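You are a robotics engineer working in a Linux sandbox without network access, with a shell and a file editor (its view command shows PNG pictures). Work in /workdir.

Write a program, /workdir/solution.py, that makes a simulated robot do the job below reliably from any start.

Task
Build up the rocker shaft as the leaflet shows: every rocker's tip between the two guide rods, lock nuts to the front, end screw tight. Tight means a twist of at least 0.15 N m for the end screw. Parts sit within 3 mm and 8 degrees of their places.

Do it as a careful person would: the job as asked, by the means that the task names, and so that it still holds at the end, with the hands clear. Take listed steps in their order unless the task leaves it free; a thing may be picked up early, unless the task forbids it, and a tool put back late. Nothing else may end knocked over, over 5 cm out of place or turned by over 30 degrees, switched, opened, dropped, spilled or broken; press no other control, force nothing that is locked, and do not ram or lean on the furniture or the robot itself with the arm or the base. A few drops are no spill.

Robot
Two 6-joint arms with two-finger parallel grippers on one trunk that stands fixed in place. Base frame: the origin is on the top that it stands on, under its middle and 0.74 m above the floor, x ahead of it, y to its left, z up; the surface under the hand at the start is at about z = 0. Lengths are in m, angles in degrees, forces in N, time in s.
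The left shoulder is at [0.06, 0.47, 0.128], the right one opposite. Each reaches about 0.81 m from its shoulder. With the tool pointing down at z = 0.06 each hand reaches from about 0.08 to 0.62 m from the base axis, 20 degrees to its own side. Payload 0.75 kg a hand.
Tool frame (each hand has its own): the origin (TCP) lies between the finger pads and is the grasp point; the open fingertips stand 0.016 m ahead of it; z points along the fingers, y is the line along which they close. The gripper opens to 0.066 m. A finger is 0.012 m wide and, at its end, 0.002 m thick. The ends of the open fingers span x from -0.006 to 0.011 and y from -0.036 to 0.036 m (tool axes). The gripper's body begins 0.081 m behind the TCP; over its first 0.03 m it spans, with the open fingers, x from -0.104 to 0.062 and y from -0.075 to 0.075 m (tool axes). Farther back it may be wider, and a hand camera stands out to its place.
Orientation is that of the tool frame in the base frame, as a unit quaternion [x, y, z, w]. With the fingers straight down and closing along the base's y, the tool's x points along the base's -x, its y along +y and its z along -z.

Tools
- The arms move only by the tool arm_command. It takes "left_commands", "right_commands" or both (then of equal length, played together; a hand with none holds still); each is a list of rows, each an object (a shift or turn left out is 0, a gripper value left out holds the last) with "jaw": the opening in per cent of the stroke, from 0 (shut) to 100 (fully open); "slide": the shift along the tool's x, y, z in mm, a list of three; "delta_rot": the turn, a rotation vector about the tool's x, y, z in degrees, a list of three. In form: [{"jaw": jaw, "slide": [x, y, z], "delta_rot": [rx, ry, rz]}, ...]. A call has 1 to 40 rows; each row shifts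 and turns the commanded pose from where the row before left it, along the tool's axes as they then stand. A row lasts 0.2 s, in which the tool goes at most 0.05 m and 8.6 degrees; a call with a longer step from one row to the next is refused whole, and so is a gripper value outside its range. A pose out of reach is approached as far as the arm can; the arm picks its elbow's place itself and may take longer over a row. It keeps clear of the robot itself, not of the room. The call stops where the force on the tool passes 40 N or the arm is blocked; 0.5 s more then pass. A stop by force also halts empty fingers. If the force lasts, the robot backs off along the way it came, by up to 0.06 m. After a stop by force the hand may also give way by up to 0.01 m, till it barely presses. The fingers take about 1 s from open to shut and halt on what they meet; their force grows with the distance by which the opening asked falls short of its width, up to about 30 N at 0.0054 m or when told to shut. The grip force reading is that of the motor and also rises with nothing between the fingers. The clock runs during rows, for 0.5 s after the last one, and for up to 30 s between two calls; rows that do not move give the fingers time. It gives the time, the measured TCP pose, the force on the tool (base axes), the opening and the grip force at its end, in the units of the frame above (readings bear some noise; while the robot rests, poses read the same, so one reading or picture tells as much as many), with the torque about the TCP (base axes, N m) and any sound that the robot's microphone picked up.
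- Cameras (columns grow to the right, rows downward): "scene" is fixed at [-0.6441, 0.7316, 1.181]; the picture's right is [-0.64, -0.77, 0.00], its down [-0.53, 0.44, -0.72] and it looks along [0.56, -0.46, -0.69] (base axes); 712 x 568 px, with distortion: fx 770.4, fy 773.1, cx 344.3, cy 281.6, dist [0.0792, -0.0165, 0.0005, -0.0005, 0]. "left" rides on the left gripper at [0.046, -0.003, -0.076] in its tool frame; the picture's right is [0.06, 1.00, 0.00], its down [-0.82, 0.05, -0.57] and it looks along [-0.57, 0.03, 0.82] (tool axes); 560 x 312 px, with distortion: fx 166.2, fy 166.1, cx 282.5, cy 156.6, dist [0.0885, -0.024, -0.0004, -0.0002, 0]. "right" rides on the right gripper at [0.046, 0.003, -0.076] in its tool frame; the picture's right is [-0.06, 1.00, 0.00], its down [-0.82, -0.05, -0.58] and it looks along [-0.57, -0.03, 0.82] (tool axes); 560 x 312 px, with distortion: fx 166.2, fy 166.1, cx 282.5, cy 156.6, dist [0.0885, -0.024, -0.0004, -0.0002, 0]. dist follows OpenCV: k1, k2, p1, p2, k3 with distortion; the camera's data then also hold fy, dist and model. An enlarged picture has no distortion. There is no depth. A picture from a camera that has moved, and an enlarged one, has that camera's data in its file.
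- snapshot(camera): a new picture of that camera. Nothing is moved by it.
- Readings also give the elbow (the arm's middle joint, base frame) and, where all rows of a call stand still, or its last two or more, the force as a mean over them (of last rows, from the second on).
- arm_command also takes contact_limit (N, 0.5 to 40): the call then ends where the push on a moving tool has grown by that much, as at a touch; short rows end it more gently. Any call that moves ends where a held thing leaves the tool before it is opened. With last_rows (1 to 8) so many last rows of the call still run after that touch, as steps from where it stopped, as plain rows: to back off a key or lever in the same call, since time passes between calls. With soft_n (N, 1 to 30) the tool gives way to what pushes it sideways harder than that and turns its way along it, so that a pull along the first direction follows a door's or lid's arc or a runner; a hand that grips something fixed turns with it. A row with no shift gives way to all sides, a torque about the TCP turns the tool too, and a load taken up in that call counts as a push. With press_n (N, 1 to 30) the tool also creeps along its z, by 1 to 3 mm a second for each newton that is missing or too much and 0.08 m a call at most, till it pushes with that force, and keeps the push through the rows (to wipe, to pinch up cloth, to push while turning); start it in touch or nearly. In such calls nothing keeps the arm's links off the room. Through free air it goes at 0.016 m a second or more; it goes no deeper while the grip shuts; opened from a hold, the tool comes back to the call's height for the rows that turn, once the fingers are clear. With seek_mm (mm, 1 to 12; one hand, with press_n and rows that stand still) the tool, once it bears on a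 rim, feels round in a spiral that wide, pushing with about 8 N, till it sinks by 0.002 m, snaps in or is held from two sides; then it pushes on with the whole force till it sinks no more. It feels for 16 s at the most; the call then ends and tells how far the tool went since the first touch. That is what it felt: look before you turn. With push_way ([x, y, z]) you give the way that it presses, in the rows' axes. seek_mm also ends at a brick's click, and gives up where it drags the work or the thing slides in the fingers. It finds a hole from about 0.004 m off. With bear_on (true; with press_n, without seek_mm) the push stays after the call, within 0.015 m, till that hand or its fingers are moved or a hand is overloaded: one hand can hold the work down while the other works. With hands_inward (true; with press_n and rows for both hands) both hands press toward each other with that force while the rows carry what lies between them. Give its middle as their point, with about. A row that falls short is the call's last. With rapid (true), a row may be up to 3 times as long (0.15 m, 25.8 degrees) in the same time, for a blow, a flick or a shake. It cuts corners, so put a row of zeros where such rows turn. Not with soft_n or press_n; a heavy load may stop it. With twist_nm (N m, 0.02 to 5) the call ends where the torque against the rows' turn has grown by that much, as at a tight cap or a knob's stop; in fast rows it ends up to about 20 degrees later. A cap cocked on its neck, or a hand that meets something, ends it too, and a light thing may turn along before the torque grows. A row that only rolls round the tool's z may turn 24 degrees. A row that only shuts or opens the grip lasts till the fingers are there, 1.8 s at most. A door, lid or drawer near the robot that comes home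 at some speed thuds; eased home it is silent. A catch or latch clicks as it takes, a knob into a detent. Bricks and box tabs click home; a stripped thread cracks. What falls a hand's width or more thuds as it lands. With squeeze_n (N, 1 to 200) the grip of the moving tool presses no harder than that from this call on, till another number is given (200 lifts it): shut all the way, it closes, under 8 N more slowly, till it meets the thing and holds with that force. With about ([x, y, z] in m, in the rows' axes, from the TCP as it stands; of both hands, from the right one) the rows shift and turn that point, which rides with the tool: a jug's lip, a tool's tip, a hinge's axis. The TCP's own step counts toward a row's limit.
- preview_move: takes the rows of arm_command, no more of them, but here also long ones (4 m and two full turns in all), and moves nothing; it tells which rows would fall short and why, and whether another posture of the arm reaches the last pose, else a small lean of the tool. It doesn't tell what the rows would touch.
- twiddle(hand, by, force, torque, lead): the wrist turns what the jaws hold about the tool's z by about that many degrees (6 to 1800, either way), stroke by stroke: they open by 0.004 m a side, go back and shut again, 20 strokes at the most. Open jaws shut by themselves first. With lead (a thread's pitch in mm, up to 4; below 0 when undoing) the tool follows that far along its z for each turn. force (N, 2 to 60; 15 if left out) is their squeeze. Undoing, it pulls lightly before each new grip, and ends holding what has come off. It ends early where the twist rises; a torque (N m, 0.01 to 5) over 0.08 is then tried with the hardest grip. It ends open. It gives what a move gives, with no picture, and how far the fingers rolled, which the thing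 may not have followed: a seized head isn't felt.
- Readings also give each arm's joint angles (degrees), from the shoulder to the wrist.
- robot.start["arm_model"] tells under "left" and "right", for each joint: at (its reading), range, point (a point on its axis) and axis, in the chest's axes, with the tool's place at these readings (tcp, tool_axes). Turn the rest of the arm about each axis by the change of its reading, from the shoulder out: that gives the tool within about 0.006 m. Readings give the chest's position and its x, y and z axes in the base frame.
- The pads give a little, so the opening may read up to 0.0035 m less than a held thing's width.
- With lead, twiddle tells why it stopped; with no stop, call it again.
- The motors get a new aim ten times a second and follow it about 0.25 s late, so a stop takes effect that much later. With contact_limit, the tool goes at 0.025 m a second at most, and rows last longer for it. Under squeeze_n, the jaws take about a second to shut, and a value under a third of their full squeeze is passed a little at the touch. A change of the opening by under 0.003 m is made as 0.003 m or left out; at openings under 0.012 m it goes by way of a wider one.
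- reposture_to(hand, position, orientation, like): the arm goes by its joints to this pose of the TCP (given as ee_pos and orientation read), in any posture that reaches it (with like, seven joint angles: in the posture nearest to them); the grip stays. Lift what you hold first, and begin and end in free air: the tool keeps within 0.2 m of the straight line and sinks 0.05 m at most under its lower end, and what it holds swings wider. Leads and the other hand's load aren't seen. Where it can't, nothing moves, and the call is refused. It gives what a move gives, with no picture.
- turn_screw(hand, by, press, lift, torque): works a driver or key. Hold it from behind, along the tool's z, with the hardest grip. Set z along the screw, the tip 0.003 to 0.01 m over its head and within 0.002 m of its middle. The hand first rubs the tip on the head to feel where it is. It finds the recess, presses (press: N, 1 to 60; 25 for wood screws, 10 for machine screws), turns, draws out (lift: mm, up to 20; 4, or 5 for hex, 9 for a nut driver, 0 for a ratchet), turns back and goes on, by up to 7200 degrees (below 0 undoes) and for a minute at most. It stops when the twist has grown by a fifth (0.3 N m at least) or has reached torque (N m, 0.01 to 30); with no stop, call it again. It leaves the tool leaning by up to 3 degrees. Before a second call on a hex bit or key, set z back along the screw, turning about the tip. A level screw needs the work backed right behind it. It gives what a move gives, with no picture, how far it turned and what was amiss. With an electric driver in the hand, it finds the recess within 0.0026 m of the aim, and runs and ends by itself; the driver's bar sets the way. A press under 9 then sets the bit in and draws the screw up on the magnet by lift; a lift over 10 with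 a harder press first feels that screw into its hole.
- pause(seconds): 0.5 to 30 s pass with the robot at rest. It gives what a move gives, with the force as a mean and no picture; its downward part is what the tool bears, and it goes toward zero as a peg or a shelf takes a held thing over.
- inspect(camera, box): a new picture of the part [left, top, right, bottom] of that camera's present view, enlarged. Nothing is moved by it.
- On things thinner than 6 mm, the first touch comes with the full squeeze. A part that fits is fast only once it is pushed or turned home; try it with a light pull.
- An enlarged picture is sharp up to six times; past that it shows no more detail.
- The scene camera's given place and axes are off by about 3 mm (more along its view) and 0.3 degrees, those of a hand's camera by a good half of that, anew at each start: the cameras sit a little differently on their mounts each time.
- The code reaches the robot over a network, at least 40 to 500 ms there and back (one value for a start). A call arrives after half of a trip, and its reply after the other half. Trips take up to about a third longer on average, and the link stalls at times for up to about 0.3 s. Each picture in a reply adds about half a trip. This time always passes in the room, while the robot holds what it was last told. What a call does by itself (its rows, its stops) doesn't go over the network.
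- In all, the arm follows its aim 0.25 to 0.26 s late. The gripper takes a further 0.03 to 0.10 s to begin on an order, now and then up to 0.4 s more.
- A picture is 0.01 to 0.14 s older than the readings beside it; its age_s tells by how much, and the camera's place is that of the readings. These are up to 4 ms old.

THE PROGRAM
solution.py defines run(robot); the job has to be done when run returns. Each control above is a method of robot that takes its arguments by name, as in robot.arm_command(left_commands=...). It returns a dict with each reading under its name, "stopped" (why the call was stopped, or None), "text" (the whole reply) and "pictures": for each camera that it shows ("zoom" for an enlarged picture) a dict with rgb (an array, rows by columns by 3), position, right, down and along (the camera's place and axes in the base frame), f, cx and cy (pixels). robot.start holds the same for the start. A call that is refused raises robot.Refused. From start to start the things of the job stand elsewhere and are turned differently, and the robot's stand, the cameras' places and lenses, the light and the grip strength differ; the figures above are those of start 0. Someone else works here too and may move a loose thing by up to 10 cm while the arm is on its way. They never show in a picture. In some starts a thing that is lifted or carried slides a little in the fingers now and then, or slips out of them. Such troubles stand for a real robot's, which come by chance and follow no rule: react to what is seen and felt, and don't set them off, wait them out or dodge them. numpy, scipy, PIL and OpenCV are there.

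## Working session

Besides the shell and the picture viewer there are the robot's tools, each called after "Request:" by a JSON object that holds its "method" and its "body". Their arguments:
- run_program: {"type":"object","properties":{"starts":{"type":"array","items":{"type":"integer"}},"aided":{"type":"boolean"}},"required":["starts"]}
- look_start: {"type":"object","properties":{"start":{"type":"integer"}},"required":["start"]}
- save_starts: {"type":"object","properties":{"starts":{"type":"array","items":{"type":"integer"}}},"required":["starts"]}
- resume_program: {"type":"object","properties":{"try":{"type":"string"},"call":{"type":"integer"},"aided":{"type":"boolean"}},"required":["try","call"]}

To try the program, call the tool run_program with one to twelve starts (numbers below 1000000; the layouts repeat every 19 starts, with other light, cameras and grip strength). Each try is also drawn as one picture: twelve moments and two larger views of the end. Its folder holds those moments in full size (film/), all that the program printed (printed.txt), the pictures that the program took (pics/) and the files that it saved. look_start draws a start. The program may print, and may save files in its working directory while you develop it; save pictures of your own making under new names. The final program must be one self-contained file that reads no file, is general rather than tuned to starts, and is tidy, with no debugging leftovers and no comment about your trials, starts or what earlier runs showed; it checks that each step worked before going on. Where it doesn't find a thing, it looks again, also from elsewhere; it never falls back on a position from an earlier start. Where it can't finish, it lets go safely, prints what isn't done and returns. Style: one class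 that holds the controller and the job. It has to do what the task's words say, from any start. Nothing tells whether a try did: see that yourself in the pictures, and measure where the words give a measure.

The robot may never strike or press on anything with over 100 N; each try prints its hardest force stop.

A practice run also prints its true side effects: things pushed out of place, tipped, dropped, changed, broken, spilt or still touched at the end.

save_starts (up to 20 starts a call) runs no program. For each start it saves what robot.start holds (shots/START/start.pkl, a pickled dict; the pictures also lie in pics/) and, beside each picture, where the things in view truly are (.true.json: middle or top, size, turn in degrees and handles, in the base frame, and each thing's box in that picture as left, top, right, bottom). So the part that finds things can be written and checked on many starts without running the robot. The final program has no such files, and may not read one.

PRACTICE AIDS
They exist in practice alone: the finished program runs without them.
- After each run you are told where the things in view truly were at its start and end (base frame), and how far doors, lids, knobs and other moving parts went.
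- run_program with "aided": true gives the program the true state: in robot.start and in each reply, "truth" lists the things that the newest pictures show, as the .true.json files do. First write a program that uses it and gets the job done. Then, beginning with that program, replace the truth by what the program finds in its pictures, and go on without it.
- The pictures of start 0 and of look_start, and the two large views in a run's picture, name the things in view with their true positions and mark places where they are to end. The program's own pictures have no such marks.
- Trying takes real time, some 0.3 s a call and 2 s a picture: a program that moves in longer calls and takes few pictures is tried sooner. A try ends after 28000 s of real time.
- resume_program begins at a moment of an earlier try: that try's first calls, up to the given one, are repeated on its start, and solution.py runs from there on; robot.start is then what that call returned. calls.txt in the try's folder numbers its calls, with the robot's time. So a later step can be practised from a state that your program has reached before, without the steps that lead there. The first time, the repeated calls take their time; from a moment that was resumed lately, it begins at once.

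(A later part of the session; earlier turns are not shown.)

```bash
cd /workdir; wc -l dev/src/*; cat dev/mk.sh; cat dev/e17.py; cat dev/hook.py
```

```text
   416 dev/src/a_head.py
   346 dev/src/b_est.py
   362 dev/src/c_find.py
   212 dev/src/d_move.py
   487 dev/src/e_hand.py
   295 dev/src/f_screw.py
    71 dev/src/g_job.py
  2189 total
#!/bin/bash
# mk.sh EXPERIMENT.py -> debug build ; mk.sh (no arg) -> final build
cd /workdir
if [ -z "$1" ]; then cat dev/src/*.py > solution.py; else cat dev/src/*.py dev/hook.py "$@" > solution.py; fi
python3 -c "import ast;ast.parse(open('solution.py').read())" && echo built


def drop(b, part, lean, side=0, height=70, spots=None):
    hand = part.hand
    if spots is None:
        spots = np.array(list(product(range(190, 340, 20), SIDE[hand] * np.arange(80, 300, 20), [8.])))
        spots = spots[np.argsort(-b.distance(spots, [x for x in b.bodies if x is not part]))][:25]
    for s in spots:
        for swing in (0, 20, -20, 40, -40, 60, -60, 90, -90, 180, 150, -150, 120, -120):
            R = leaning(SIDE[hand] * (90 + swing) * (1 if lean < 0 else -1), lean, side)
            q = b.reach(hand, s * [1, 1, 0] + height * UP - R @ part.p, R, 3)
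            if q is not None and b.clearance(hand, q, 50) > 1:
                b.travel(hand, q); b.log('DROP', part.kind, s, 'tilt %.0f' % np.degrees(np.arccos(b.pose(part)[1][2, 2])))
                b.set_jaws(hand, 60); b.shift(hand, 50 * UP)
                raise b.Failed('test drop')
    b.log('no drop pose')


def once(b, tag, p):
    done = b.__dict__.setdefault('done', set())
    if 'seed' not in b.__dict__: b.seed = int(abs(b.arms['left'].cal[:9]).sum() * 1e4)
    rng = np.random.default_rng([b.seed, zlib.crc32(str(tag).encode())])
    if tag in done or rng.random() > p: return None
    done.add(tag); return rng


def thread(b, part, seat):
    rng = once(b, len(b.stack), {'cap': 0.7, 'collar': 0.2, 'sleeve': 0.3, 'pedestal': 0.25}.get(part.kind, 0.27))
    if rng:
        lean, u = lean_of(part.R.T), rng.random()
        if u < 0.2 and part.kind != 'cap': drop(b, part, lean, 0, 130, [b.jig.p + b.jig.R @ [-35, 45 * s, 0] for s in (SIDE[part.hand], 1)])
        elif part.kind in ROCKERS and u < 0.35: drop(b, part, lean, 80, 75)
        elif part.kind in ROCKERS or part.kind == 'cap': drop(b, part, -88, 0, 75)
        else: drop(b, part, lean - 90, 0, 30)
    return ShaftBuilder.thread(b, part, seat)


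def align(b, part, R, height, tolerance):
    ShaftBuilder.align(b, part, R, height, tolerance)
    if height == 6 and once(b, ('over', len(b.stack)), 0.03):
        b.log('DROP over the shaft'); b.set_jaws(part.hand, 60); raise b.Failed('test drop')


def insert(b, thing, seat, R, depth):
    if once(b, (thing.kind, seat.kind), 0.7 if thing.kind == 'screw' else 0.4):
        drop(b, thing, lean_of(thing.R.T) + 15 * (thing.kind == 'key'), 0, 70 if thing.kind == 'screw' else 45)
    return ShaftBuilder.insert(b, thing, seat, R, depth)


Debug.thread, Debug.align, Debug.insert = thread, align, insert


def main(b):
    b.build()


# ---- debug build only ----
import pickle, sys, time, traceback, zlib, base64
np.set_printoptions(suppress=True, linewidth=220, precision=2)


class Counter:
    def __init__(s, robot):
        s._robot = robot; s.start = robot.start; s.Refused = robot.Refused; s.n = 0; s.truth = robot.start.get('truth'); s.calls = []; s.moves = []; s.zooms = 0
    def __getattr__(s, name):
        def call(**kw):
            r = getattr(s._robot, name)(**kw); s.n += 1; s.zooms += name == 'inspect'
            s.calls.append((s.n, name, kw, {k: v for k, v in r.items() if k not in ('pictures', 'truth')}))
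            if r.get('truth'): s.truth = r['truth']
            extra = [l for l in r['text'].split('\n') if l.strip() and not l.startswith(('left_', 'right_', 'chest', 'time_s', 'left joints', 'right joints'))]
            if name not in ('inspect', 'snapshot') and (r.get('stopped') or extra) and s.loud: print(f'   [{s.n} {name}]', r.get('stopped') or '', ' | '.join(extra)[:400])
            return r
        return call
    loud = True


class Debug(ShaftBuilder):
    def __init__(s, robot):
        super().__init__(Counter(robot)); s.shots = []; s.views = []; s.states = {}
    def log(s, *a):
        print(f"[{s.robot.n} t={s.reply['time_s']:.0f} v{len(s.views)}]", *a)
    def dump(s):
        d = {k: v for k, v in s.__dict__.items() if k not in ('robot', 'shots', 'views', 'states')}
        d['reply'] = {k: v for k, v in s.reply.items() if k not in ('pictures', 'truth')}
        class P(pickle.Pickler):
            def persistent_id(_, o):
                for k, f in SHAPES.items():
                    if o is f: return k
                if isinstance(o, np.ndarray) and o.ndim == 3 and o.dtype == np.uint8: return 'rgb'
        import io; f = io.BytesIO(); P(f).dump(d); return zlib.compress(f.getvalue())
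    def load(s, blob):
        import io
        class U(pickle.Unpickler):
            def persistent_load(_, k): return np.zeros((312, 560, 3), np.uint8) if k == 'rgb' else SHAPES[k]
        s.__dict__.update(U(io.BytesIO(zlib.decompress(blob))).load()); s.__dict__.setdefault('fallen', set())
        for x in s.bodies: x.__dict__.setdefault('lies', None); x.__dict__.setdefault('toppled', False)
    def mark(s, tag=''):
        s.states[s.robot.n] = s.dump(); s.log('MARK', tag)
    def new_view(s, hand, picture):
        f = sys._getframe(1); names = []
        while f and len(names) < 2:
            if f.f_code.co_name not in ('photograph', 'look_at', 'new_view'): names.append(f.f_code.co_name)
            f = f.f_back
        blob = s.dump(); name = 'states%d.bin' % (len(s.shots) // 100)
        with open(name, 'ab') as f: at = f.tell(); f.write(blob)
        s.shots.append(dict(n=s.robot.n, hand=hand, blob=(name, at, len(blob)), where='<'.join(names), truth=s.robot.truth,
                            picture={**picture, 'rgb': None}, zoom=s.robot.zooms - 1))
        v = super().new_view(hand, picture); s.views.append(None); return v
    def stat(s, hand):
        r = s.reply; return f"F={r[hand + '_ft_force']} T={r[hand + '_torque']} w={r[hand + '_gripper_width'] * 1000:.1f} g={r[hand + '_gripper_force']}"
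    def err(s, hand, aim): return s.pose_error(hand, aim) / aim.weights
    def settle(s, hand, aim, *a, **k):
        n, e0 = s.robot.n, s.err(hand, aim); super().settle(hand, aim, *a, **k)
        if s.verbose and s.robot.n > n: s.log(' settle', e0, '->', s.err(hand, aim), s.robot.n - n, 'moves')
    def slide(s, hand, aim, *a, **k):
        super().slide(hand, aim, *a, **k)
        if s.verbose: s.log(' slide', aim.p, 'err', s.err(hand, aim), s.stat(hand))
    def set_jaws(s, hand, opening, **k):
        super().set_jaws(hand, opening, **k)
        if s.verbose: s.log(' jaws', opening, s.stat(hand))
    def track(s, view, bodies=None):
        found, gone = super().track(view, bodies)
        if s.verbose and bodies:
            for x in bodies:
                if x.kind != 'jig' and not (x.mounted and x.state is s.jig.state):
                    p, R = s.pose(x)
                    s.log(' track', x.kind, 'GONE' if any(x is g for g in gone) else 'ok' if any(x is g for g in found) else 'unseen', 'p', p, 'axis', np.degrees(R[:2, 2]), 'yaw %.1f' % yaw_of(R), 'agree %.2f' % s.agreement(view, x), 'inhand' * (x.hand is not None), x.p if x.hand else '', 'jig', s.jig.p[:2])
        return found, gone
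    def approach(s, plan):
        part = plan.part
        s.log('PICK' if plan.grip.width else 'RAKE %s' % plan.way, part.kind, part.p[:2], 'yaw %.0f' % yaw_of(part.R), plan.hand, 'cost %.1f' % plan.cost, plan.opening, 'lean %.0f head %.0f' % (np.degrees(np.arcsin(plan.grip.R[2, 0])), yaw_of(plan.grip.R)), plan.q)
        return super().approach(plan)
    def persist(s, step, *a):
        s.mark(step.__name__ + ' ' + ' '.join(map(str, a))); return super().persist(step, *a)
    def recover(s):
        s.log('MISHAP', sys.exc_info()[1], [f.name for f in traceback.extract_tb(sys.exc_info()[2])][1:]); return super().recover()
    def lose(s, body):
        s.log('LOSE', body.kind, s.pose(body)[0]); return super().lose(body)
    def keep(s, body, *a):
        s.log('NEW', body.kind, body.p, round(yaw_of(body.R)), 'LYING %.0f' % np.degrees(np.arccos(body.R[2, 2])) if body.lies else ''); return super().keep(body, *a)
    def upside_down(s, view, part):
        r = super().upside_down(view, part); s.log('FACE', part.kind, 'upside down' if r else r); return r
    def let_go(s, part, opening):
        if part.toppled: s.log('LAND', part.kind, s.pose(part)[0], 'z axis', s.pose(part)[1][:, 2], 'tool lean %.0f' % lean_of(s.tool(part.hand)[1]))
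        return super().let_go(part, opening)
    def reach_under(s, lift):
        s.log('LIFT', lift); return super().reach_under(lift)
    def match(s, *a, **k):
        r = super().match(*a, **k); s.score = r[0]; return r
    def roll(s, hand, angle):
        ok = super().roll(hand, angle)
        if abs(angle) == 12: s.log(' roll J6 %.1f twist %.2f w %.1f' % (s.joints(hand)[5], s.twist(hand), s.opening(hand)))
        return ok
    def gauge_screw(s, screw, hand):
        super().gauge_screw(screw, hand); s.log('GAUGE z %.2f yaw %.1f' % (screw.p[2], yaw_of(screw.R) % 60), s.true('end screw'))
    def put_down(s, part):
        s.log('PUT DOWN'); return super().put_down(part)
    def glide(s, hand, way, *a, **k):
        q0 = s.joints(hand); ok = super().glide(hand, way, *a, **k); q = s.joints(hand)
        s.robot.moves.append((hand, s.arms[hand].command, q, way[-1], (way[-2] if len(way) > 1 else q0), ok, any(x.hand == hand for x in s.bodies), sys._getframe(1).f_code.co_name)); return ok
    def nudge(s, hand, aim, learn=True):
        super().nudge(hand, aim, learn)
        if s.verbose and sys._getframe(1).f_code.co_name != 'settle': s.log(' nudge z %.1f' % (aim.p + aim.R @ aim.point)[2], 'err', s.err(hand, aim), s.stat(hand))
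    verbose = True
    def scene(s, name, point, half=60):
        if 'scam' not in s.__dict__: s.scam = {k: v for k, v in (s.robot.start.get('pictures', {}).get('scene') or s.robot.snapshot(camera='scene')['pictures']['scene']).items() if k != 'rgb'}
        c = s.scam; v = np.array([c['right'], c['down'], c['along']]) @ (np.array(point) / 1000 - c['position'])
        u = v[:2] / v[2] * c['f'] + [c['cx'], c['cy']]
        p = s.robot.inspect(camera='scene', box=[int(x) for x in (u[0] - half, u[1] - half * .8, u[0] + half, u[1] + half * .8)])['pictures']['zoom']
        cv2.imwrite(name + '.png', p['rgb'][:, :, ::-1])
    def true(s, *names):
        return [(t['name'][-5:], (np.array(t['centre']) * 1000).tolist(), t['yaw'], t['tilt']) for t in s.robot.truth or [] if t['name'] in names]
    def save(s):
        s.states[s.robot.n] = s.dump()
        pickle.dump(dict(shots=s.shots, states=s.states, calls=s.robot.calls, moves=s.robot.moves, start={k: v for k, v in s.robot.start.items() if k != 'pictures'}), open('rec.pkl', 'wb'))


def run(robot):
    if 'RESUME' in globals():
        b = Debug.__new__(Debug); b.robot = Counter(robot); b.shots = []; b.views = []; b.states = {}
        b.load(base64.b85decode(RESUME[1])); b.robot.n = RESUME[0]; b.__dict__.pop('verbose', 0)
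    else:
        b = Debug(robot)
    try:
        main(b)
    except Exception:
        traceback.print_exc(file=sys.stdout)
    b.save()
    print('\n' * 1500)
```

```bash
cd /workdir/dev; grep -n "IN_BLOCK" t25.py mock.py; sed -i "s/SCREW_IN_BLOCK/IN_BLOCK['screw']/g; s/KEY_IN_BLOCK/IN_BLOCK['key']/g" t25.py; timeout 550 python3 mock.py 0 13 2>&1 | tail -30
```

```text
t25.py:17:    k=b.new_body('block',p,yaw);b.bodies+=[k,b.new_body('screw',p+k.R@SCREW_IN_BLOCK,yaw),b.new_body('key',p+KEY_IN_BLOCK,yaw)];b.key_home=k.R
== 0
The rocker shaft is built up and its end screw is tight.
   t 1169 calls 463 pics 178 get_bearings:47/1 mount:754/16 check_seat:6/0 set_screw:38/1 run_screw_down:131/0 set_key:44/1 tighten:80/0 put_key_back:65/1 clear_hands:5/0
   added collar
== 13
   raked pedestal [-80.75  79.91   0.  ] [ 31.83 144.91   0.  ] key
The rocker shaft is built up and its end screw is tight.
   t 1275 calls 501 pics 198 get_bearings:51/1 mount:858/17 check_seat:6/0 set_screw:39/1 run_screw_down:136/0 set_key:65/1 tighten:66/0 put_key_back:46/1 clear_hands:9/0
```

```bash
cd /workdir/dev; cat src/a_head.py
```

```text
"""Builds up the rocker shaft on its jig.

Lengths are in mm and angles in degrees, in the base frame unless a name says otherwise.
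The arms' readings are several degrees off, so a Kalman filter keeps each arm's calibration
together with the poses of the jig and the parts, and corrects all of them from the edges
seen in every hand picture.
"""
from contextlib import suppress
from itertools import combinations, islice, product
from types import SimpleNamespace as Record

import cv2
import numpy as np
from scipy.linalg import block_diag
from scipy.spatial import ConvexHull
from scipy.spatial.transform import Rotation

# The leaflet's order, from the foot of the shaft upward.
ORDER = ['collar', 'exhaust', 'pedestal', 'intake', 'sleeve', 'intake', 'pedestal', 'exhaust',
         'sleeve', 'exhaust', 'pedestal', 'intake', 'collar', 'cap']
ROCKERS = ('exhaust', 'intake')
ROUND = ('collar', 'sleeve', 'cap', 'screw')
UP = np.array([0., 0., 1.])
TABLE = np.array([[-200., -520.], [600., 520.]])            # where things are looked for
ON_TABLE = [10, 10, 0.05, 0.02, 0.02, 15]                   # doubt about a thing that stands there
IN_HAND = [2, 1, 2, 2, 4, 2]                                # and about one just taken, in tool axes
SLIP = [0.15, 0.05, 0.15, 0.5, 0.8, 0.3]                    # how far it may move there unseen
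PLAIN_MATCH, FALLEN_MATCH, SURE_MATCH = 0.55, 0.62, 0.66    # scores to know a thing again, after a fall, and anew
SURVEY_LINES = (220, 110, 330, 170)                         # x of the lines from which the hands look
TILES = [(188, 100, 378, 206), (110, 5, 300, 111), (265, 5, 455, 111)]  # what the open fingers leave free

# Arm: a shoulder, an elbow and a spherical wrist. SIDE is the sign of a shoulder's y.
SIDE = {'left': 1, 'right': -1}
OTHER = {'left': 'right', 'right': 'left'}
SHOULDER = np.array([60., 470., 128.])
UPPER_ARM, ARM_KINK = np.hypot(300, 60), np.degrees(np.arctan2(60, 300))
FOREARM, WRIST_TO_TCP = 300., 199.74
TOOL_AXES = np.array([[0., 0, 1], [0, 1, 0], [-1, 0, 0]])
JOINT_MIN = np.array([-58., -100, 28, -170, 8, -172])
JOINT_MAX = np.array([76.2, 66, 172, 170, 123, 172])
GUARD_RADIUS, GUARD_TOP = 112., 94.                         # the robot keeps a hand so far from its arm's foot
SAG = np.array([0, 0.13, 0.115, 0.45, 0.38, 0])             # how far a joint gives to its load
PLAY = np.array([0.3, 0.07, 0.2, 0.12, 0.15, 0.25])         # friction's dead band, each way
PLAY_BY_LOAD = np.array([0, 0.075, 0.07, 0, 0, 0])
STEP_SCATTER = np.array([0.08, 0.08, 0.1, 0.2, 0.18, 0.2])  # of a joint's step, from stick-slip
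STROKE = 66.
LIGHT_GRIP = 5.                                             # N; lets a part find its own way
STROKE_ANGLE = 160.                                         # of one twirl of the screw
HOVER = 40.                                                 # how high a hand waits over a place
SQUARELY = np.array([1, 1, 1.0, 1, 1, 0.5])                 # weights of a pose's error in mm and degrees
CENTRED = np.array([1, 1, 0.3, 0.5, 0.5, 0.3])
FINGERTIP = np.array([2.6, 0., 16.3])                       # middle of the tips, tool axes
TIP_CORNER = np.array([7.8, 0., 16.5])                      # and their corner on the camera's side
THREADED = 224.                                             # as low as a hand can hold a part on the shaft
SHORT_FALL = 60.                                            # a part may slide so far down the shaft by itself
LIFT_TOP, LIFT_BACK = 197., 35.                             # where the other hand takes over, and its way in
TIGHT = 0.6                                                 # N m at the wrist, 0.15 of which is its friction
DETOUR = 12.                                                # the cost of setting a part down for a better grip
AWKWARD = 19.                                               # at this cost a part is rather drawn nearer first
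ATTEMPTS = 7

# An arm's calibration, and how little is known of it at first.
OFFSET, BASE, MOUNT_TURN, MOUNT_SHIFT, WOBBLE = (slice(0, 6), slice(6, 9), slice(9, 12),
                                                 slice(12, 15), slice(15, 21))
WOBBLE_SIGMA = np.array([0.05, 0.07, 0.07, 0.15, 0.15, 0.15])
ARM_SIGMA = np.r_[1, 1, 1, 2.5, 2.5, 2.5, [7] * 3, [0.25] * 3, [1.2] * 3, WOBBLE_SIGMA]


def turn(axis, angle):
    """Rotation about the x, y or z axis (0, 1, 2)."""
    c, s = np.cos(np.radians(angle)), np.sin(np.radians(angle))
    i, j = (axis + 1) % 3, (axis + 2) % 3
    matrix = np.eye(3)
    matrix[i, i], matrix[i, j], matrix[j, i], matrix[j, j] = c, -s, s, c
    return matrix


def from_rotvec(vector):
    return cv2.Rodrigues(np.radians(vector))[0]


def to_rotvec(matrix):
    return Rotation.from_matrix(matrix).as_rotvec(degrees=True)


def yaw_of(matrix):
    return np.degrees(np.arctan2(matrix[1, 0], matrix[0, 0]))


def lean_of(tool_axes):
    return np.degrees(np.arctan2(tool_axes[2, 0], -tool_axes[2, 2]))


def wrap(angle):
    return (angle + 180) % 360 - 180


def cost_of(option):
    return option.cost


def leaning(heading, lean, side_lean=0.):
    """Tool axes with the fingers down and toward a heading; lean > 0 has the camera on top."""
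    return turn(2, heading + 180) @ turn(0, side_lean) @ turn(1, 180 + lean)


def aim_at(p, R, point=FINGERTIP, weights=SQUARELY):
    """A pose for the tool, with the point of the tool that matters and how its errors count."""
    return Record(p=p, R=R, point=point, weights=weights)


def forward(hand, q):
    """TCP, tool axes and elbow of the nominal arm."""
    sign = -SIDE[hand]
    swing = turn(2, sign * q[0])
    elbow = SHOULDER * [1, -sign, 1] + (swing @ turn(1, q[1] + ARM_KINK))[:, 2] * UPPER_ARM
    forearm = swing @ turn(1, q[1] + q[2] - 90)
    wrist = forearm @ turn(0, sign * q[3]) @ turn(1, q[4]) @ turn(0, sign * q[5])
    return elbow + forearm[:, 0] * FOREARM + wrist[:, 0] * WRIST_TO_TCP, wrist @ TOOL_AXES, elbow


def inverse(hand, p, R):
    """Joint angles of the nominal arm, or None beyond its reach."""
    sign = -SIDE[hand]
    wrist = p - R[:, 2] * WRIST_TO_TCP - SHOULDER * [1, -sign, 1]
    out, span = np.hypot(*wrist[:2]), np.linalg.norm(wrist)
    if not 60 < span < UPPER_ARM + FOREARM:
        return None
    shoulder = np.arccos((UPPER_ARM ** 2 + span ** 2 - FOREARM ** 2) / (2 * UPPER_ARM * span))
    elbow = np.arccos((UPPER_ARM ** 2 + FOREARM ** 2 - span ** 2) / (2 * UPPER_ARM * FOREARM))
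    swing = np.degrees(np.arctan2(wrist[1], wrist[0]))
    q2 = np.degrees(np.arctan2(out, wrist[2]) - shoulder) - ARM_KINK
    q3 = 180 - np.degrees(elbow) + ARM_KINK
    M = (turn(2, swing) @ turn(1, q2 + q3 - 90)).T @ R @ TOOL_AXES.T
    q4, q5, q6 = np.degrees([np.arctan2(M[1, 0], -M[2, 0]), np.arccos(np.clip(M[0, 0], -1, 1)),
                             np.arctan2(M[0, 1], M[0, 2])])
    return np.array([sign * swing, q2, q3, sign * q4, q5, sign * q6])


def gravity_load(hand, q):
    """The weight's torque on each joint, in a unit that SAG and PLAY_BY_LOAD go by."""
    def energy(angles):
        p, R, elbow = forward(hand, angles)
        return 0.8 * elbow[2] + 1.6 * p[2] - (0.6 * WRIST_TO_TCP + 100) * R[2, 2]

    return (np.array([energy(q + step) for step in 0.01 * np.eye(6)]) - energy(q)) / np.radians(1)


# Shapes, made of convex solids.

def circle(radius, x=0., y=0., corners=24):
    angles = np.arange(corners) * 2 * np.pi / corners
    return np.c_[np.cos(angles), np.sin(angles)] * radius * (1 + 3.3 / corners ** 2) + [x, y]


def polygon(width, corners, first=0.):
    """A regular outline, so wide across its flats, with its first corner at that angle."""
    angles = np.radians(first + np.arange(corners) * 360 / corners)
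    return np.c_[np.cos(angles), np.sin(angles)] * width / 2 / np.cos(np.pi / corners)


def rectangle(x0, x1, y0, y1):
    return np.array([(x0, y0), (x1, y0), (x1, y1), (x0, y1)], float)


def mirrored(half):
    return np.array(half + [(x, -y) for x, y in half[::-1]], float)


def level(outline, z):
    return np.c_[outline, np.full(len(outline), float(z))]


def hull(*layers, bore=0., plain=True):
    """The solid round these points; plain: its outline shows plainly in pictures."""
    points = np.concatenate(layers).astype(float)
    mesh = ConvexHull(points)
    pairs = np.array([(face, other) for face, others in enumerate(mesh.neighbors) for other in others
                      if face < other and mesh.equations[face, :3] @ mesh.equations[other, :3] < 0.99999])
    ends = points[[np.intersect1d(*mesh.simplices[pair]) for pair in pairs]]
    low, high = points.min(0), points.max(0)
    return Record(corners=points[mesh.vertices], planes=np.unique(mesh.equations.round(6), axis=0),
                  ends=ends, faces=mesh.equations[pairs], middle=points.mean(0), low=low, high=high,
                  size=np.linalg.norm(points - points.mean(0), axis=1).max(), bore=bore, plain=plain)


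def prism(outline, bottom, top, **options):
    return hull(level(outline, bottom), level(outline, top), **options)


def shape(height, solids, rims=(), fine_rims=()):
    """rims are (radius, z) of circles about the z axis; the fine ones show only from close by."""
    return Record(height=height, solids=solids, rims=list(rims), fine_rims=list(fine_rims),
                  corners=np.concatenate([solid.corners for solid in solids]))


def bored(outline, height, *extras):
    return shape(height, [prism(outline, 0.3, height - 0.3, bore=BORE), *extras], [(BORE, height - CHAMFER)],
                 [(BORE + CHAMFER, height), (BORE, CHAMFER)])


BORE, CHAMFER = 9.15, 1.4
SHAFT_TOP, SEAT = 257.6, 36.
CAP_SEAT, CAP_TOP, SCREW_DROPPED = 253.6, 264.6, 272.1
SCREW_HEAD, SCREW_LENGTH, SCREW_PITCH = 8., 18., 1.25
IN_BLOCK = {'screw': np.array([0., -70., 36.]), 'key': np.array([0., 0., 6.])}
HANDLE = np.array([0., 0., 76.])                            # the middle of the key's T-handle
LEAFLET = np.array([(-210., -97, 0), (210, -97, 0), (210, 38, 265), (-210, 38, 265)])
ROCKER = bored(mirrored([(44.5, 2), (40, 6), (3.6, 15.25), (-3, 15.25), (-28.5, 7.6), (-33.2, 3)]), 16,
               prism(rectangle(-29, -20, -17, 15), 3, 13, plain=False))
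SHAPES = {
    'exhaust': ROCKER,
    'intake': ROCKER,
    'pedestal': bored(mirrored([(28, 19), (4, 19), (-9.3, 11.1), (-12.6, 7.25), (-14.3, 2.5)])[:, ::-1], 20),
    'sleeve': bored(circle(12.9), 20),
    'collar': bored(circle(13.95), 10),
    'cap': shape(11, [prism(circle(13.95), 0.5, 10.5, bore=4.3)], [(4.3, 10.2)]),
    'screw': shape(SCREW_HEAD, [prism(circle(6.5), 0, 7.6), prism(circle(4), -17.4, 0)]),
    'key': shape(84, [prism(polygon(6, 6), 0, 55), hull(level(circle(4.5), 55), level(circle(6.3), 68)),
                      hull(*[np.roll(level(polygon(width, 8, 22.5), x), 1, 1) + HANDLE
                             for width, x in ((9, -32), (16, -27.5), (16, 27.5), (9, 32))])]),
    # The block's origin lies under the key's hole.
    'block': shape(36, [prism(rectangle(-30, 30, -95, 25), 0, 35.5)], [], [(4.75, 36)]),
    # The leaflet's stand has a margin all round, as only the scene camera measures it.
    'leaflet': shape(275, [hull(level(rectangle(-230, 230, -110, 110), 0), level(rectangle(-230, 230, 28, 55), 275))]),
    # The jig's x points from the shaft to the fence; the rods stand at -y.
    'jig': shape(SHAFT_TOP, [
        hull(level(circle(9), SEAT), level(circle(9), SHAFT_TOP - 1.5), level(circle(7.5), SHAFT_TOP), bore=4.),
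        prism(rectangle(-54, 54, -68.9, 68.9), 0, 10),
        prism(rectangle(-20, 29, -20, 20), 10, SEAT, plain=False),
        hull(level(rectangle(29.2, 37.2, -20, 20), 10), level(rectangle(29.2, 37.2, -20, 20), 230.5),
             level(rectangle(33, 37.2, -20, 20), 237.5)),
        *[hull(level(circle(2.9, x, -35.9, 12), 10), level(circle(2.9, x, -35.9, 12), 237.5), [(x, -35.9, 240.5)])
          for x in (-13.5, 13.5)],
        *[prism(circle(4.6, x, y, 12), 10, 14) for x in (-44.3, 44.3) for y in (-59.4, 59.4)]],
        [(4., SHAFT_TOP - 0.8)], [(7.5, SHAFT_TOP)]),
    'trunk': shape(700, [prism(circle(52), 0, 72), prism(rectangle(-45, 40, -40, 40), 72, 135),
                         hull(level(circle(30), 100), level(circle(30, -160), 560)),
                         *[prism(circle(105, 60, y, 8), 0, 30) for y in (-470, 470)],
                         *[prism(circle(70, 60, y, 8), 30, 130) for y in (-470, 470)]]),
}
TINTS = {'exhaust': 'red', 'intake': 'yellow', 'collar': 'yellow', 'sleeve': 'dark', 'screw': 'dark',
         'pedestal': 'grey', 'cap': 'grey', 'key': 'green'}

# Ways to grip a part: the point between the fingertips, the hand's heading, the width, a cost
# and, for the key, a lean to the side.
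FLANK = 15                                                  # the slant of a rocker's sides
ROCKER_GRIPS = [((-back, back * sign, 8), ahead + skew * sign, width, cost) for ahead in (0, 180) for sign in (1, -1)
                for skew, back, width, cost in ((0, 0, 30.5, 0), (FLANK, 0, 31, 2), (30, 1, 36, 6), (45, 2, 46, 12))
                if skew or sign > 0]
GRIPS = {
    'exhaust': ROCKER_GRIPS,
    'intake': ROCKER_GRIPS,
    'key': [(HANDLE + 4 * leaning(heading, 0, side)[:, 2] + 16 * bool(side) * turn(2, heading)[:, 0],
             heading, 22.6 if side else 16, 8 * bool(side), side) for heading in (0, 180) for side in (0, 45, -45)],
    'pedestal': [((0, 6.8, 10), heading, 42.5, 0) for heading in (0, 180)]
                + [((0, 14, 10), heading, 38, 1) for heading in (90, 270)]
                + [((5.4 * sign, 8, 10), ahead - 34 * sign, 48, 3) for ahead in (0, 180) for sign in (1, -1)],
    **{kind: [((0, 0, z), heading, width, 0) for heading in range(0, 360, 15)]
       for kind, z, width in (('collar', 4, 28), ('cap', 4.5, 28), ('sleeve', 10, 26), ('screw', 4.5, 13))},
}


def lying(kind, R, point, width):
    """A way to lie after a fall: turned by R, with a grip at that point that closes along y."""
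    return Record(R=R, height=-(SHAPES[kind].corners @ R[2]).min(),
                  grips=[(R @ point - 4 * UP, heading, width, 0) for heading in (0, 180)])


STANDING = {kind: Record(R=np.eye(3), height=0., grips=grips) for kind, grips in GRIPS.items()}
LYING = {kind: [lying(kind, *way) for way in ways] for kind, ways in {
    **{kind: [(turn(0, angle), (0, 0, 8), 16) for angle in (90, -90)] for kind in ROCKERS},
    'pedestal': [(turn(1, 90), (0, 6.8, 10), 42.5), (turn(1, 90) @ turn(2, -90), (0, 12, 10), 38)],
    'sleeve': [(turn(1, 90), (0, 0, 10), 26)],
    'collar': [(turn(1, 90), (0, 0, 5), 28)],
    'cap': [(turn(1, 90), (0, 0, 5.5), 28)],
    'screw': [(turn(1, angle), (0, 0, 4.5), 13) for angle in (80, 180)],
    'key': [(turn(1, angle) @ turn(2, 90), (0, 0, 38), 6) for angle in (86, 180)],
}.items()}
THREADING_LEANS = (30, 36, 24, 18, 41)                      # the camera then looks down the bore
ALL_LEANS = THREADING_LEANS + (10, 0, -15, -30, -40, -46, -51, -56)

# The finger on the tool's +y side when the jaws are shut, and the boxes that hold the rest of a hand.
FINGER = hull([(-2.6, 0, 16.5), (7.8, 0, 16.5), (-2.6, 1.6, 16.5), (7.8, 1.6, 16.5),
               (-27, 7, -56), (28, 5, -50), (-27, 24, -56), (29, 24, -48),
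               (-20, 7, -81), (20, 7, -81), (-20, 26, -81), (20, 26, -81)])
PALM = [((-32, 35), (-75, 75), (-111, -81)), ((35, 62), (-16, 16), (-111, -81)),
        ((-104, -45), (-30, 30), (-125, -92)), ((-75, -32), (-30, 30), (-150, -81))]
SHAPES['finger'] = shape(0, [FINGER])
SHAPES['palm'] = shape(0, [*(prism(rectangle(*x, *y), *z) for x, y, z in PALM), prism(circle(45, corners=8), -240, -111)])


def along_segments(ends, lengths, spacing):
    """Points spread evenly over line segments, and the segment that each lies on."""
    total = np.cumsum(lengths)
    count = max(8, int(total[-1] / spacing))
    places = (np.arange(count) + 0.5) * total[-1] / count
    index = np.searchsorted(total, places)
    back = (total[index] - places) / lengths[index]
    return ends[index, 1] + back[:, None] * (ends[index, 0] - ends[index, 1]), index


def wire(solid, spacing):
    """Points along a solid's edges."""
    lengths = np.linalg.norm(solid.ends[:, 1] - solid.ends[:, 0], axis=1)
    return np.r_[solid.corners, along_segments(solid.ends, lengths, spacing)[0]]


def box_points(x, y, z):
    return np.array(list(product(*(np.linspace(a, b, int((b - a) / 14) + 2) for a, b in (x, y, z)))))


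FINGER_POINTS = wire(FINGER, 9)
PALM_POINTS = np.concatenate([box_points(*box) for box in PALM])


def hand_points(opening):
    """Points all over a hand, in tool axes."""
    finger = FINGER_POINTS + [0, opening / 2, 0]
    return np.concatenate([finger, finger * [1, -1, 1], PALM_POINTS])


def shape_edges(form, eye, spacing, fine):
    """Points, tangents and loop numbers of the edges that a shape shows to an eye.

    spacing is an angle in radians. Seen from the eye, a tangent has the material on its left.
    """
    points, tangents = [], []
    for solid in form.solids:
        facing = solid.faces @ np.r_[eye, 1] > 0
        ends = solid.ends[facing[:, 0] != facing[:, 1]]
        if solid.plain and len(ends):
            rays = (ends - eye) / np.linalg.norm(ends - eye, axis=2, keepdims=True)
            sweep = np.cross(rays[:, 0], rays[:, 1])
            sides = (ends[:, 1] - ends[:, 0]) * np.sign(sweep @ (eye - solid.middle))[:, None]
            spots, index = along_segments(ends, np.linalg.norm(sweep, axis=1) + 1e-9, spacing)
            points.append(spots)
            tangents.append(sides[index] / (np.linalg.norm(sides[index], axis=1, keepdims=True) + 1e-9))
    for radius, z in form.rims + (form.fine_rims if fine else []):
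        ring = circle(1, corners=max(12, int(2 * np.pi * radius / spacing / np.linalg.norm(eye - z * UP))))
        ring /= ring[0, 0]
        points.append(level(ring * radius, z))
        tangents.append(level(ring[:, ::-1] * [1, -1], 0))
    loops = np.repeat(np.arange(len(points)), [len(loop) for loop in points])
    return np.concatenate(points), np.concatenate(tangents), loops


def blocks_view(solid, eye, points, margin):
    """Which points lie behind a solid grown by the margin, all in the solid's frame."""
    rays = points - eye
    toward = solid.middle - eye
    if (np.linalg.norm(np.cross(rays, toward), axis=1) / np.linalg.norm(rays, axis=1)).min() > solid.size + margin:
        return np.zeros(len(points), bool)
    rate = rays @ solid.planes[:, :3].T
    cross = (margin - solid.planes @ np.r_[eye, 1]) / np.where(np.abs(rate) < 1e-9, 1e-9, rate)
    enter = np.where(rate < 0, cross, 0).max(1)
    hidden = enter < np.where(rate >= 0, cross, 1).min(1, initial=1)
    if solid.bore:
        ends = (solid.high[2] - 1.2, solid.low[2] + 1.2)
        shares = [np.clip((z - eye[2]) / np.where(rays[:, 2] == 0, 1e-9, rays[:, 2]), 0, 1) for z in ends]
        radii = [np.linalg.norm(eye[:2] + rays[:, :2] * share[:, None], axis=1) for share in shares]
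        hidden &= np.maximum(*radii) > solid.bore - margin
    return hidden


# Pictures.

def sample(image, pixels):
    pixels = pixels.astype(np.float32)
    flat = pixels.reshape(-1, pixels.shape[-2], 2)
    values = cv2.remap(image, flat[..., 0], flat[..., 1], cv2.INTER_LINEAR, borderMode=cv2.BORDER_REPLICATE)
    return values.reshape(pixels.shape[:-1] + image.shape[2:])


def colour_of(rgb, background):
    """Lightness, redness and yellowness against the background, as logarithms."""
    red, green, blue = np.moveaxis(np.log((rgb + 4) / (background + 4)), -1, 0)
    return (red + green + blue) / 3, red - green, green - blue


def tint_of(rgb, background):
    light, red, yellow = colour_of(rgb, background)
    return np.select([red < -0.3, (red > 0.3) & (red > yellow + 0.15), yellow > 0.33, light < -0.3, red + yellow > 0.07],
                     ['green', 'red', 'yellow', 'dark', 'grey'], '')


def edge_field(image, blur):
    """The structure tensor of a picture, in a form from which edge_strength reads."""
    smooth = cv2.GaussianBlur(image, (0, 0), blur)
    gx, gy = (cv2.Sobel(smooth, cv2.CV_32F, *order, scale=blur / 8) for order in ((1, 0), (0, 1)))
    return np.dstack([(gx * gx - gy * gy).sum(2), 2 * (gx * gy).sum(2)])


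def edge_strength(field, pixels, normals):
    """0 to 1: how plainly an edge with that normal runs through each pixel."""
    tensor = sample(field, pixels)
    nx, ny = normals[..., 0], normals[..., 1]
    across = np.maximum(tensor[..., 0] * (nx * nx - ny * ny) + tensor[..., 1] * 2 * nx * ny, 0)
    return across / (across + 0.3 ** 2)


def measure_edges(image, pixels, normals, reach):
    """Offset along each normal to the plainest edge near by, and that edge's weight."""
    offsets = np.arange(-reach - 1.5, reach + 1.6, 0.5)
    line = pixels[:, None] + offsets[:, None] * normals[:, None]
    along = normals[:, None, ::-1] * [1.2, -1.2]
    profile = sum(sample(image, line + k * along) for k in (-1, 0, 1)) / 3
    slope, offsets = np.linalg.norm(profile[:, 4:] - profile[:, :-4], axis=2), offsets[2:-2]
    peak = (slope[:, 1:-1] >= slope[:, :-2]) & (slope[:, 1:-1] >= slope[:, 2:])
    best = np.argmax(peak * slope[:, 1:-1] * np.exp(-(offsets[1:-1] / reach) ** 2), 1) + 1
    rows = np.arange(len(best))
    before, at, after = (slope[rows, best + k] for k in (-1, 0, 1))
    fraction = np.clip(0.5 * (before - after) / np.minimum(before - 2 * at + after, -1e-6), -1, 1)
    return offsets[best] + 0.5 * fraction, peak[rows, best - 1] * at ** 2 / (at ** 2 + 0.5 ** 2)
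```

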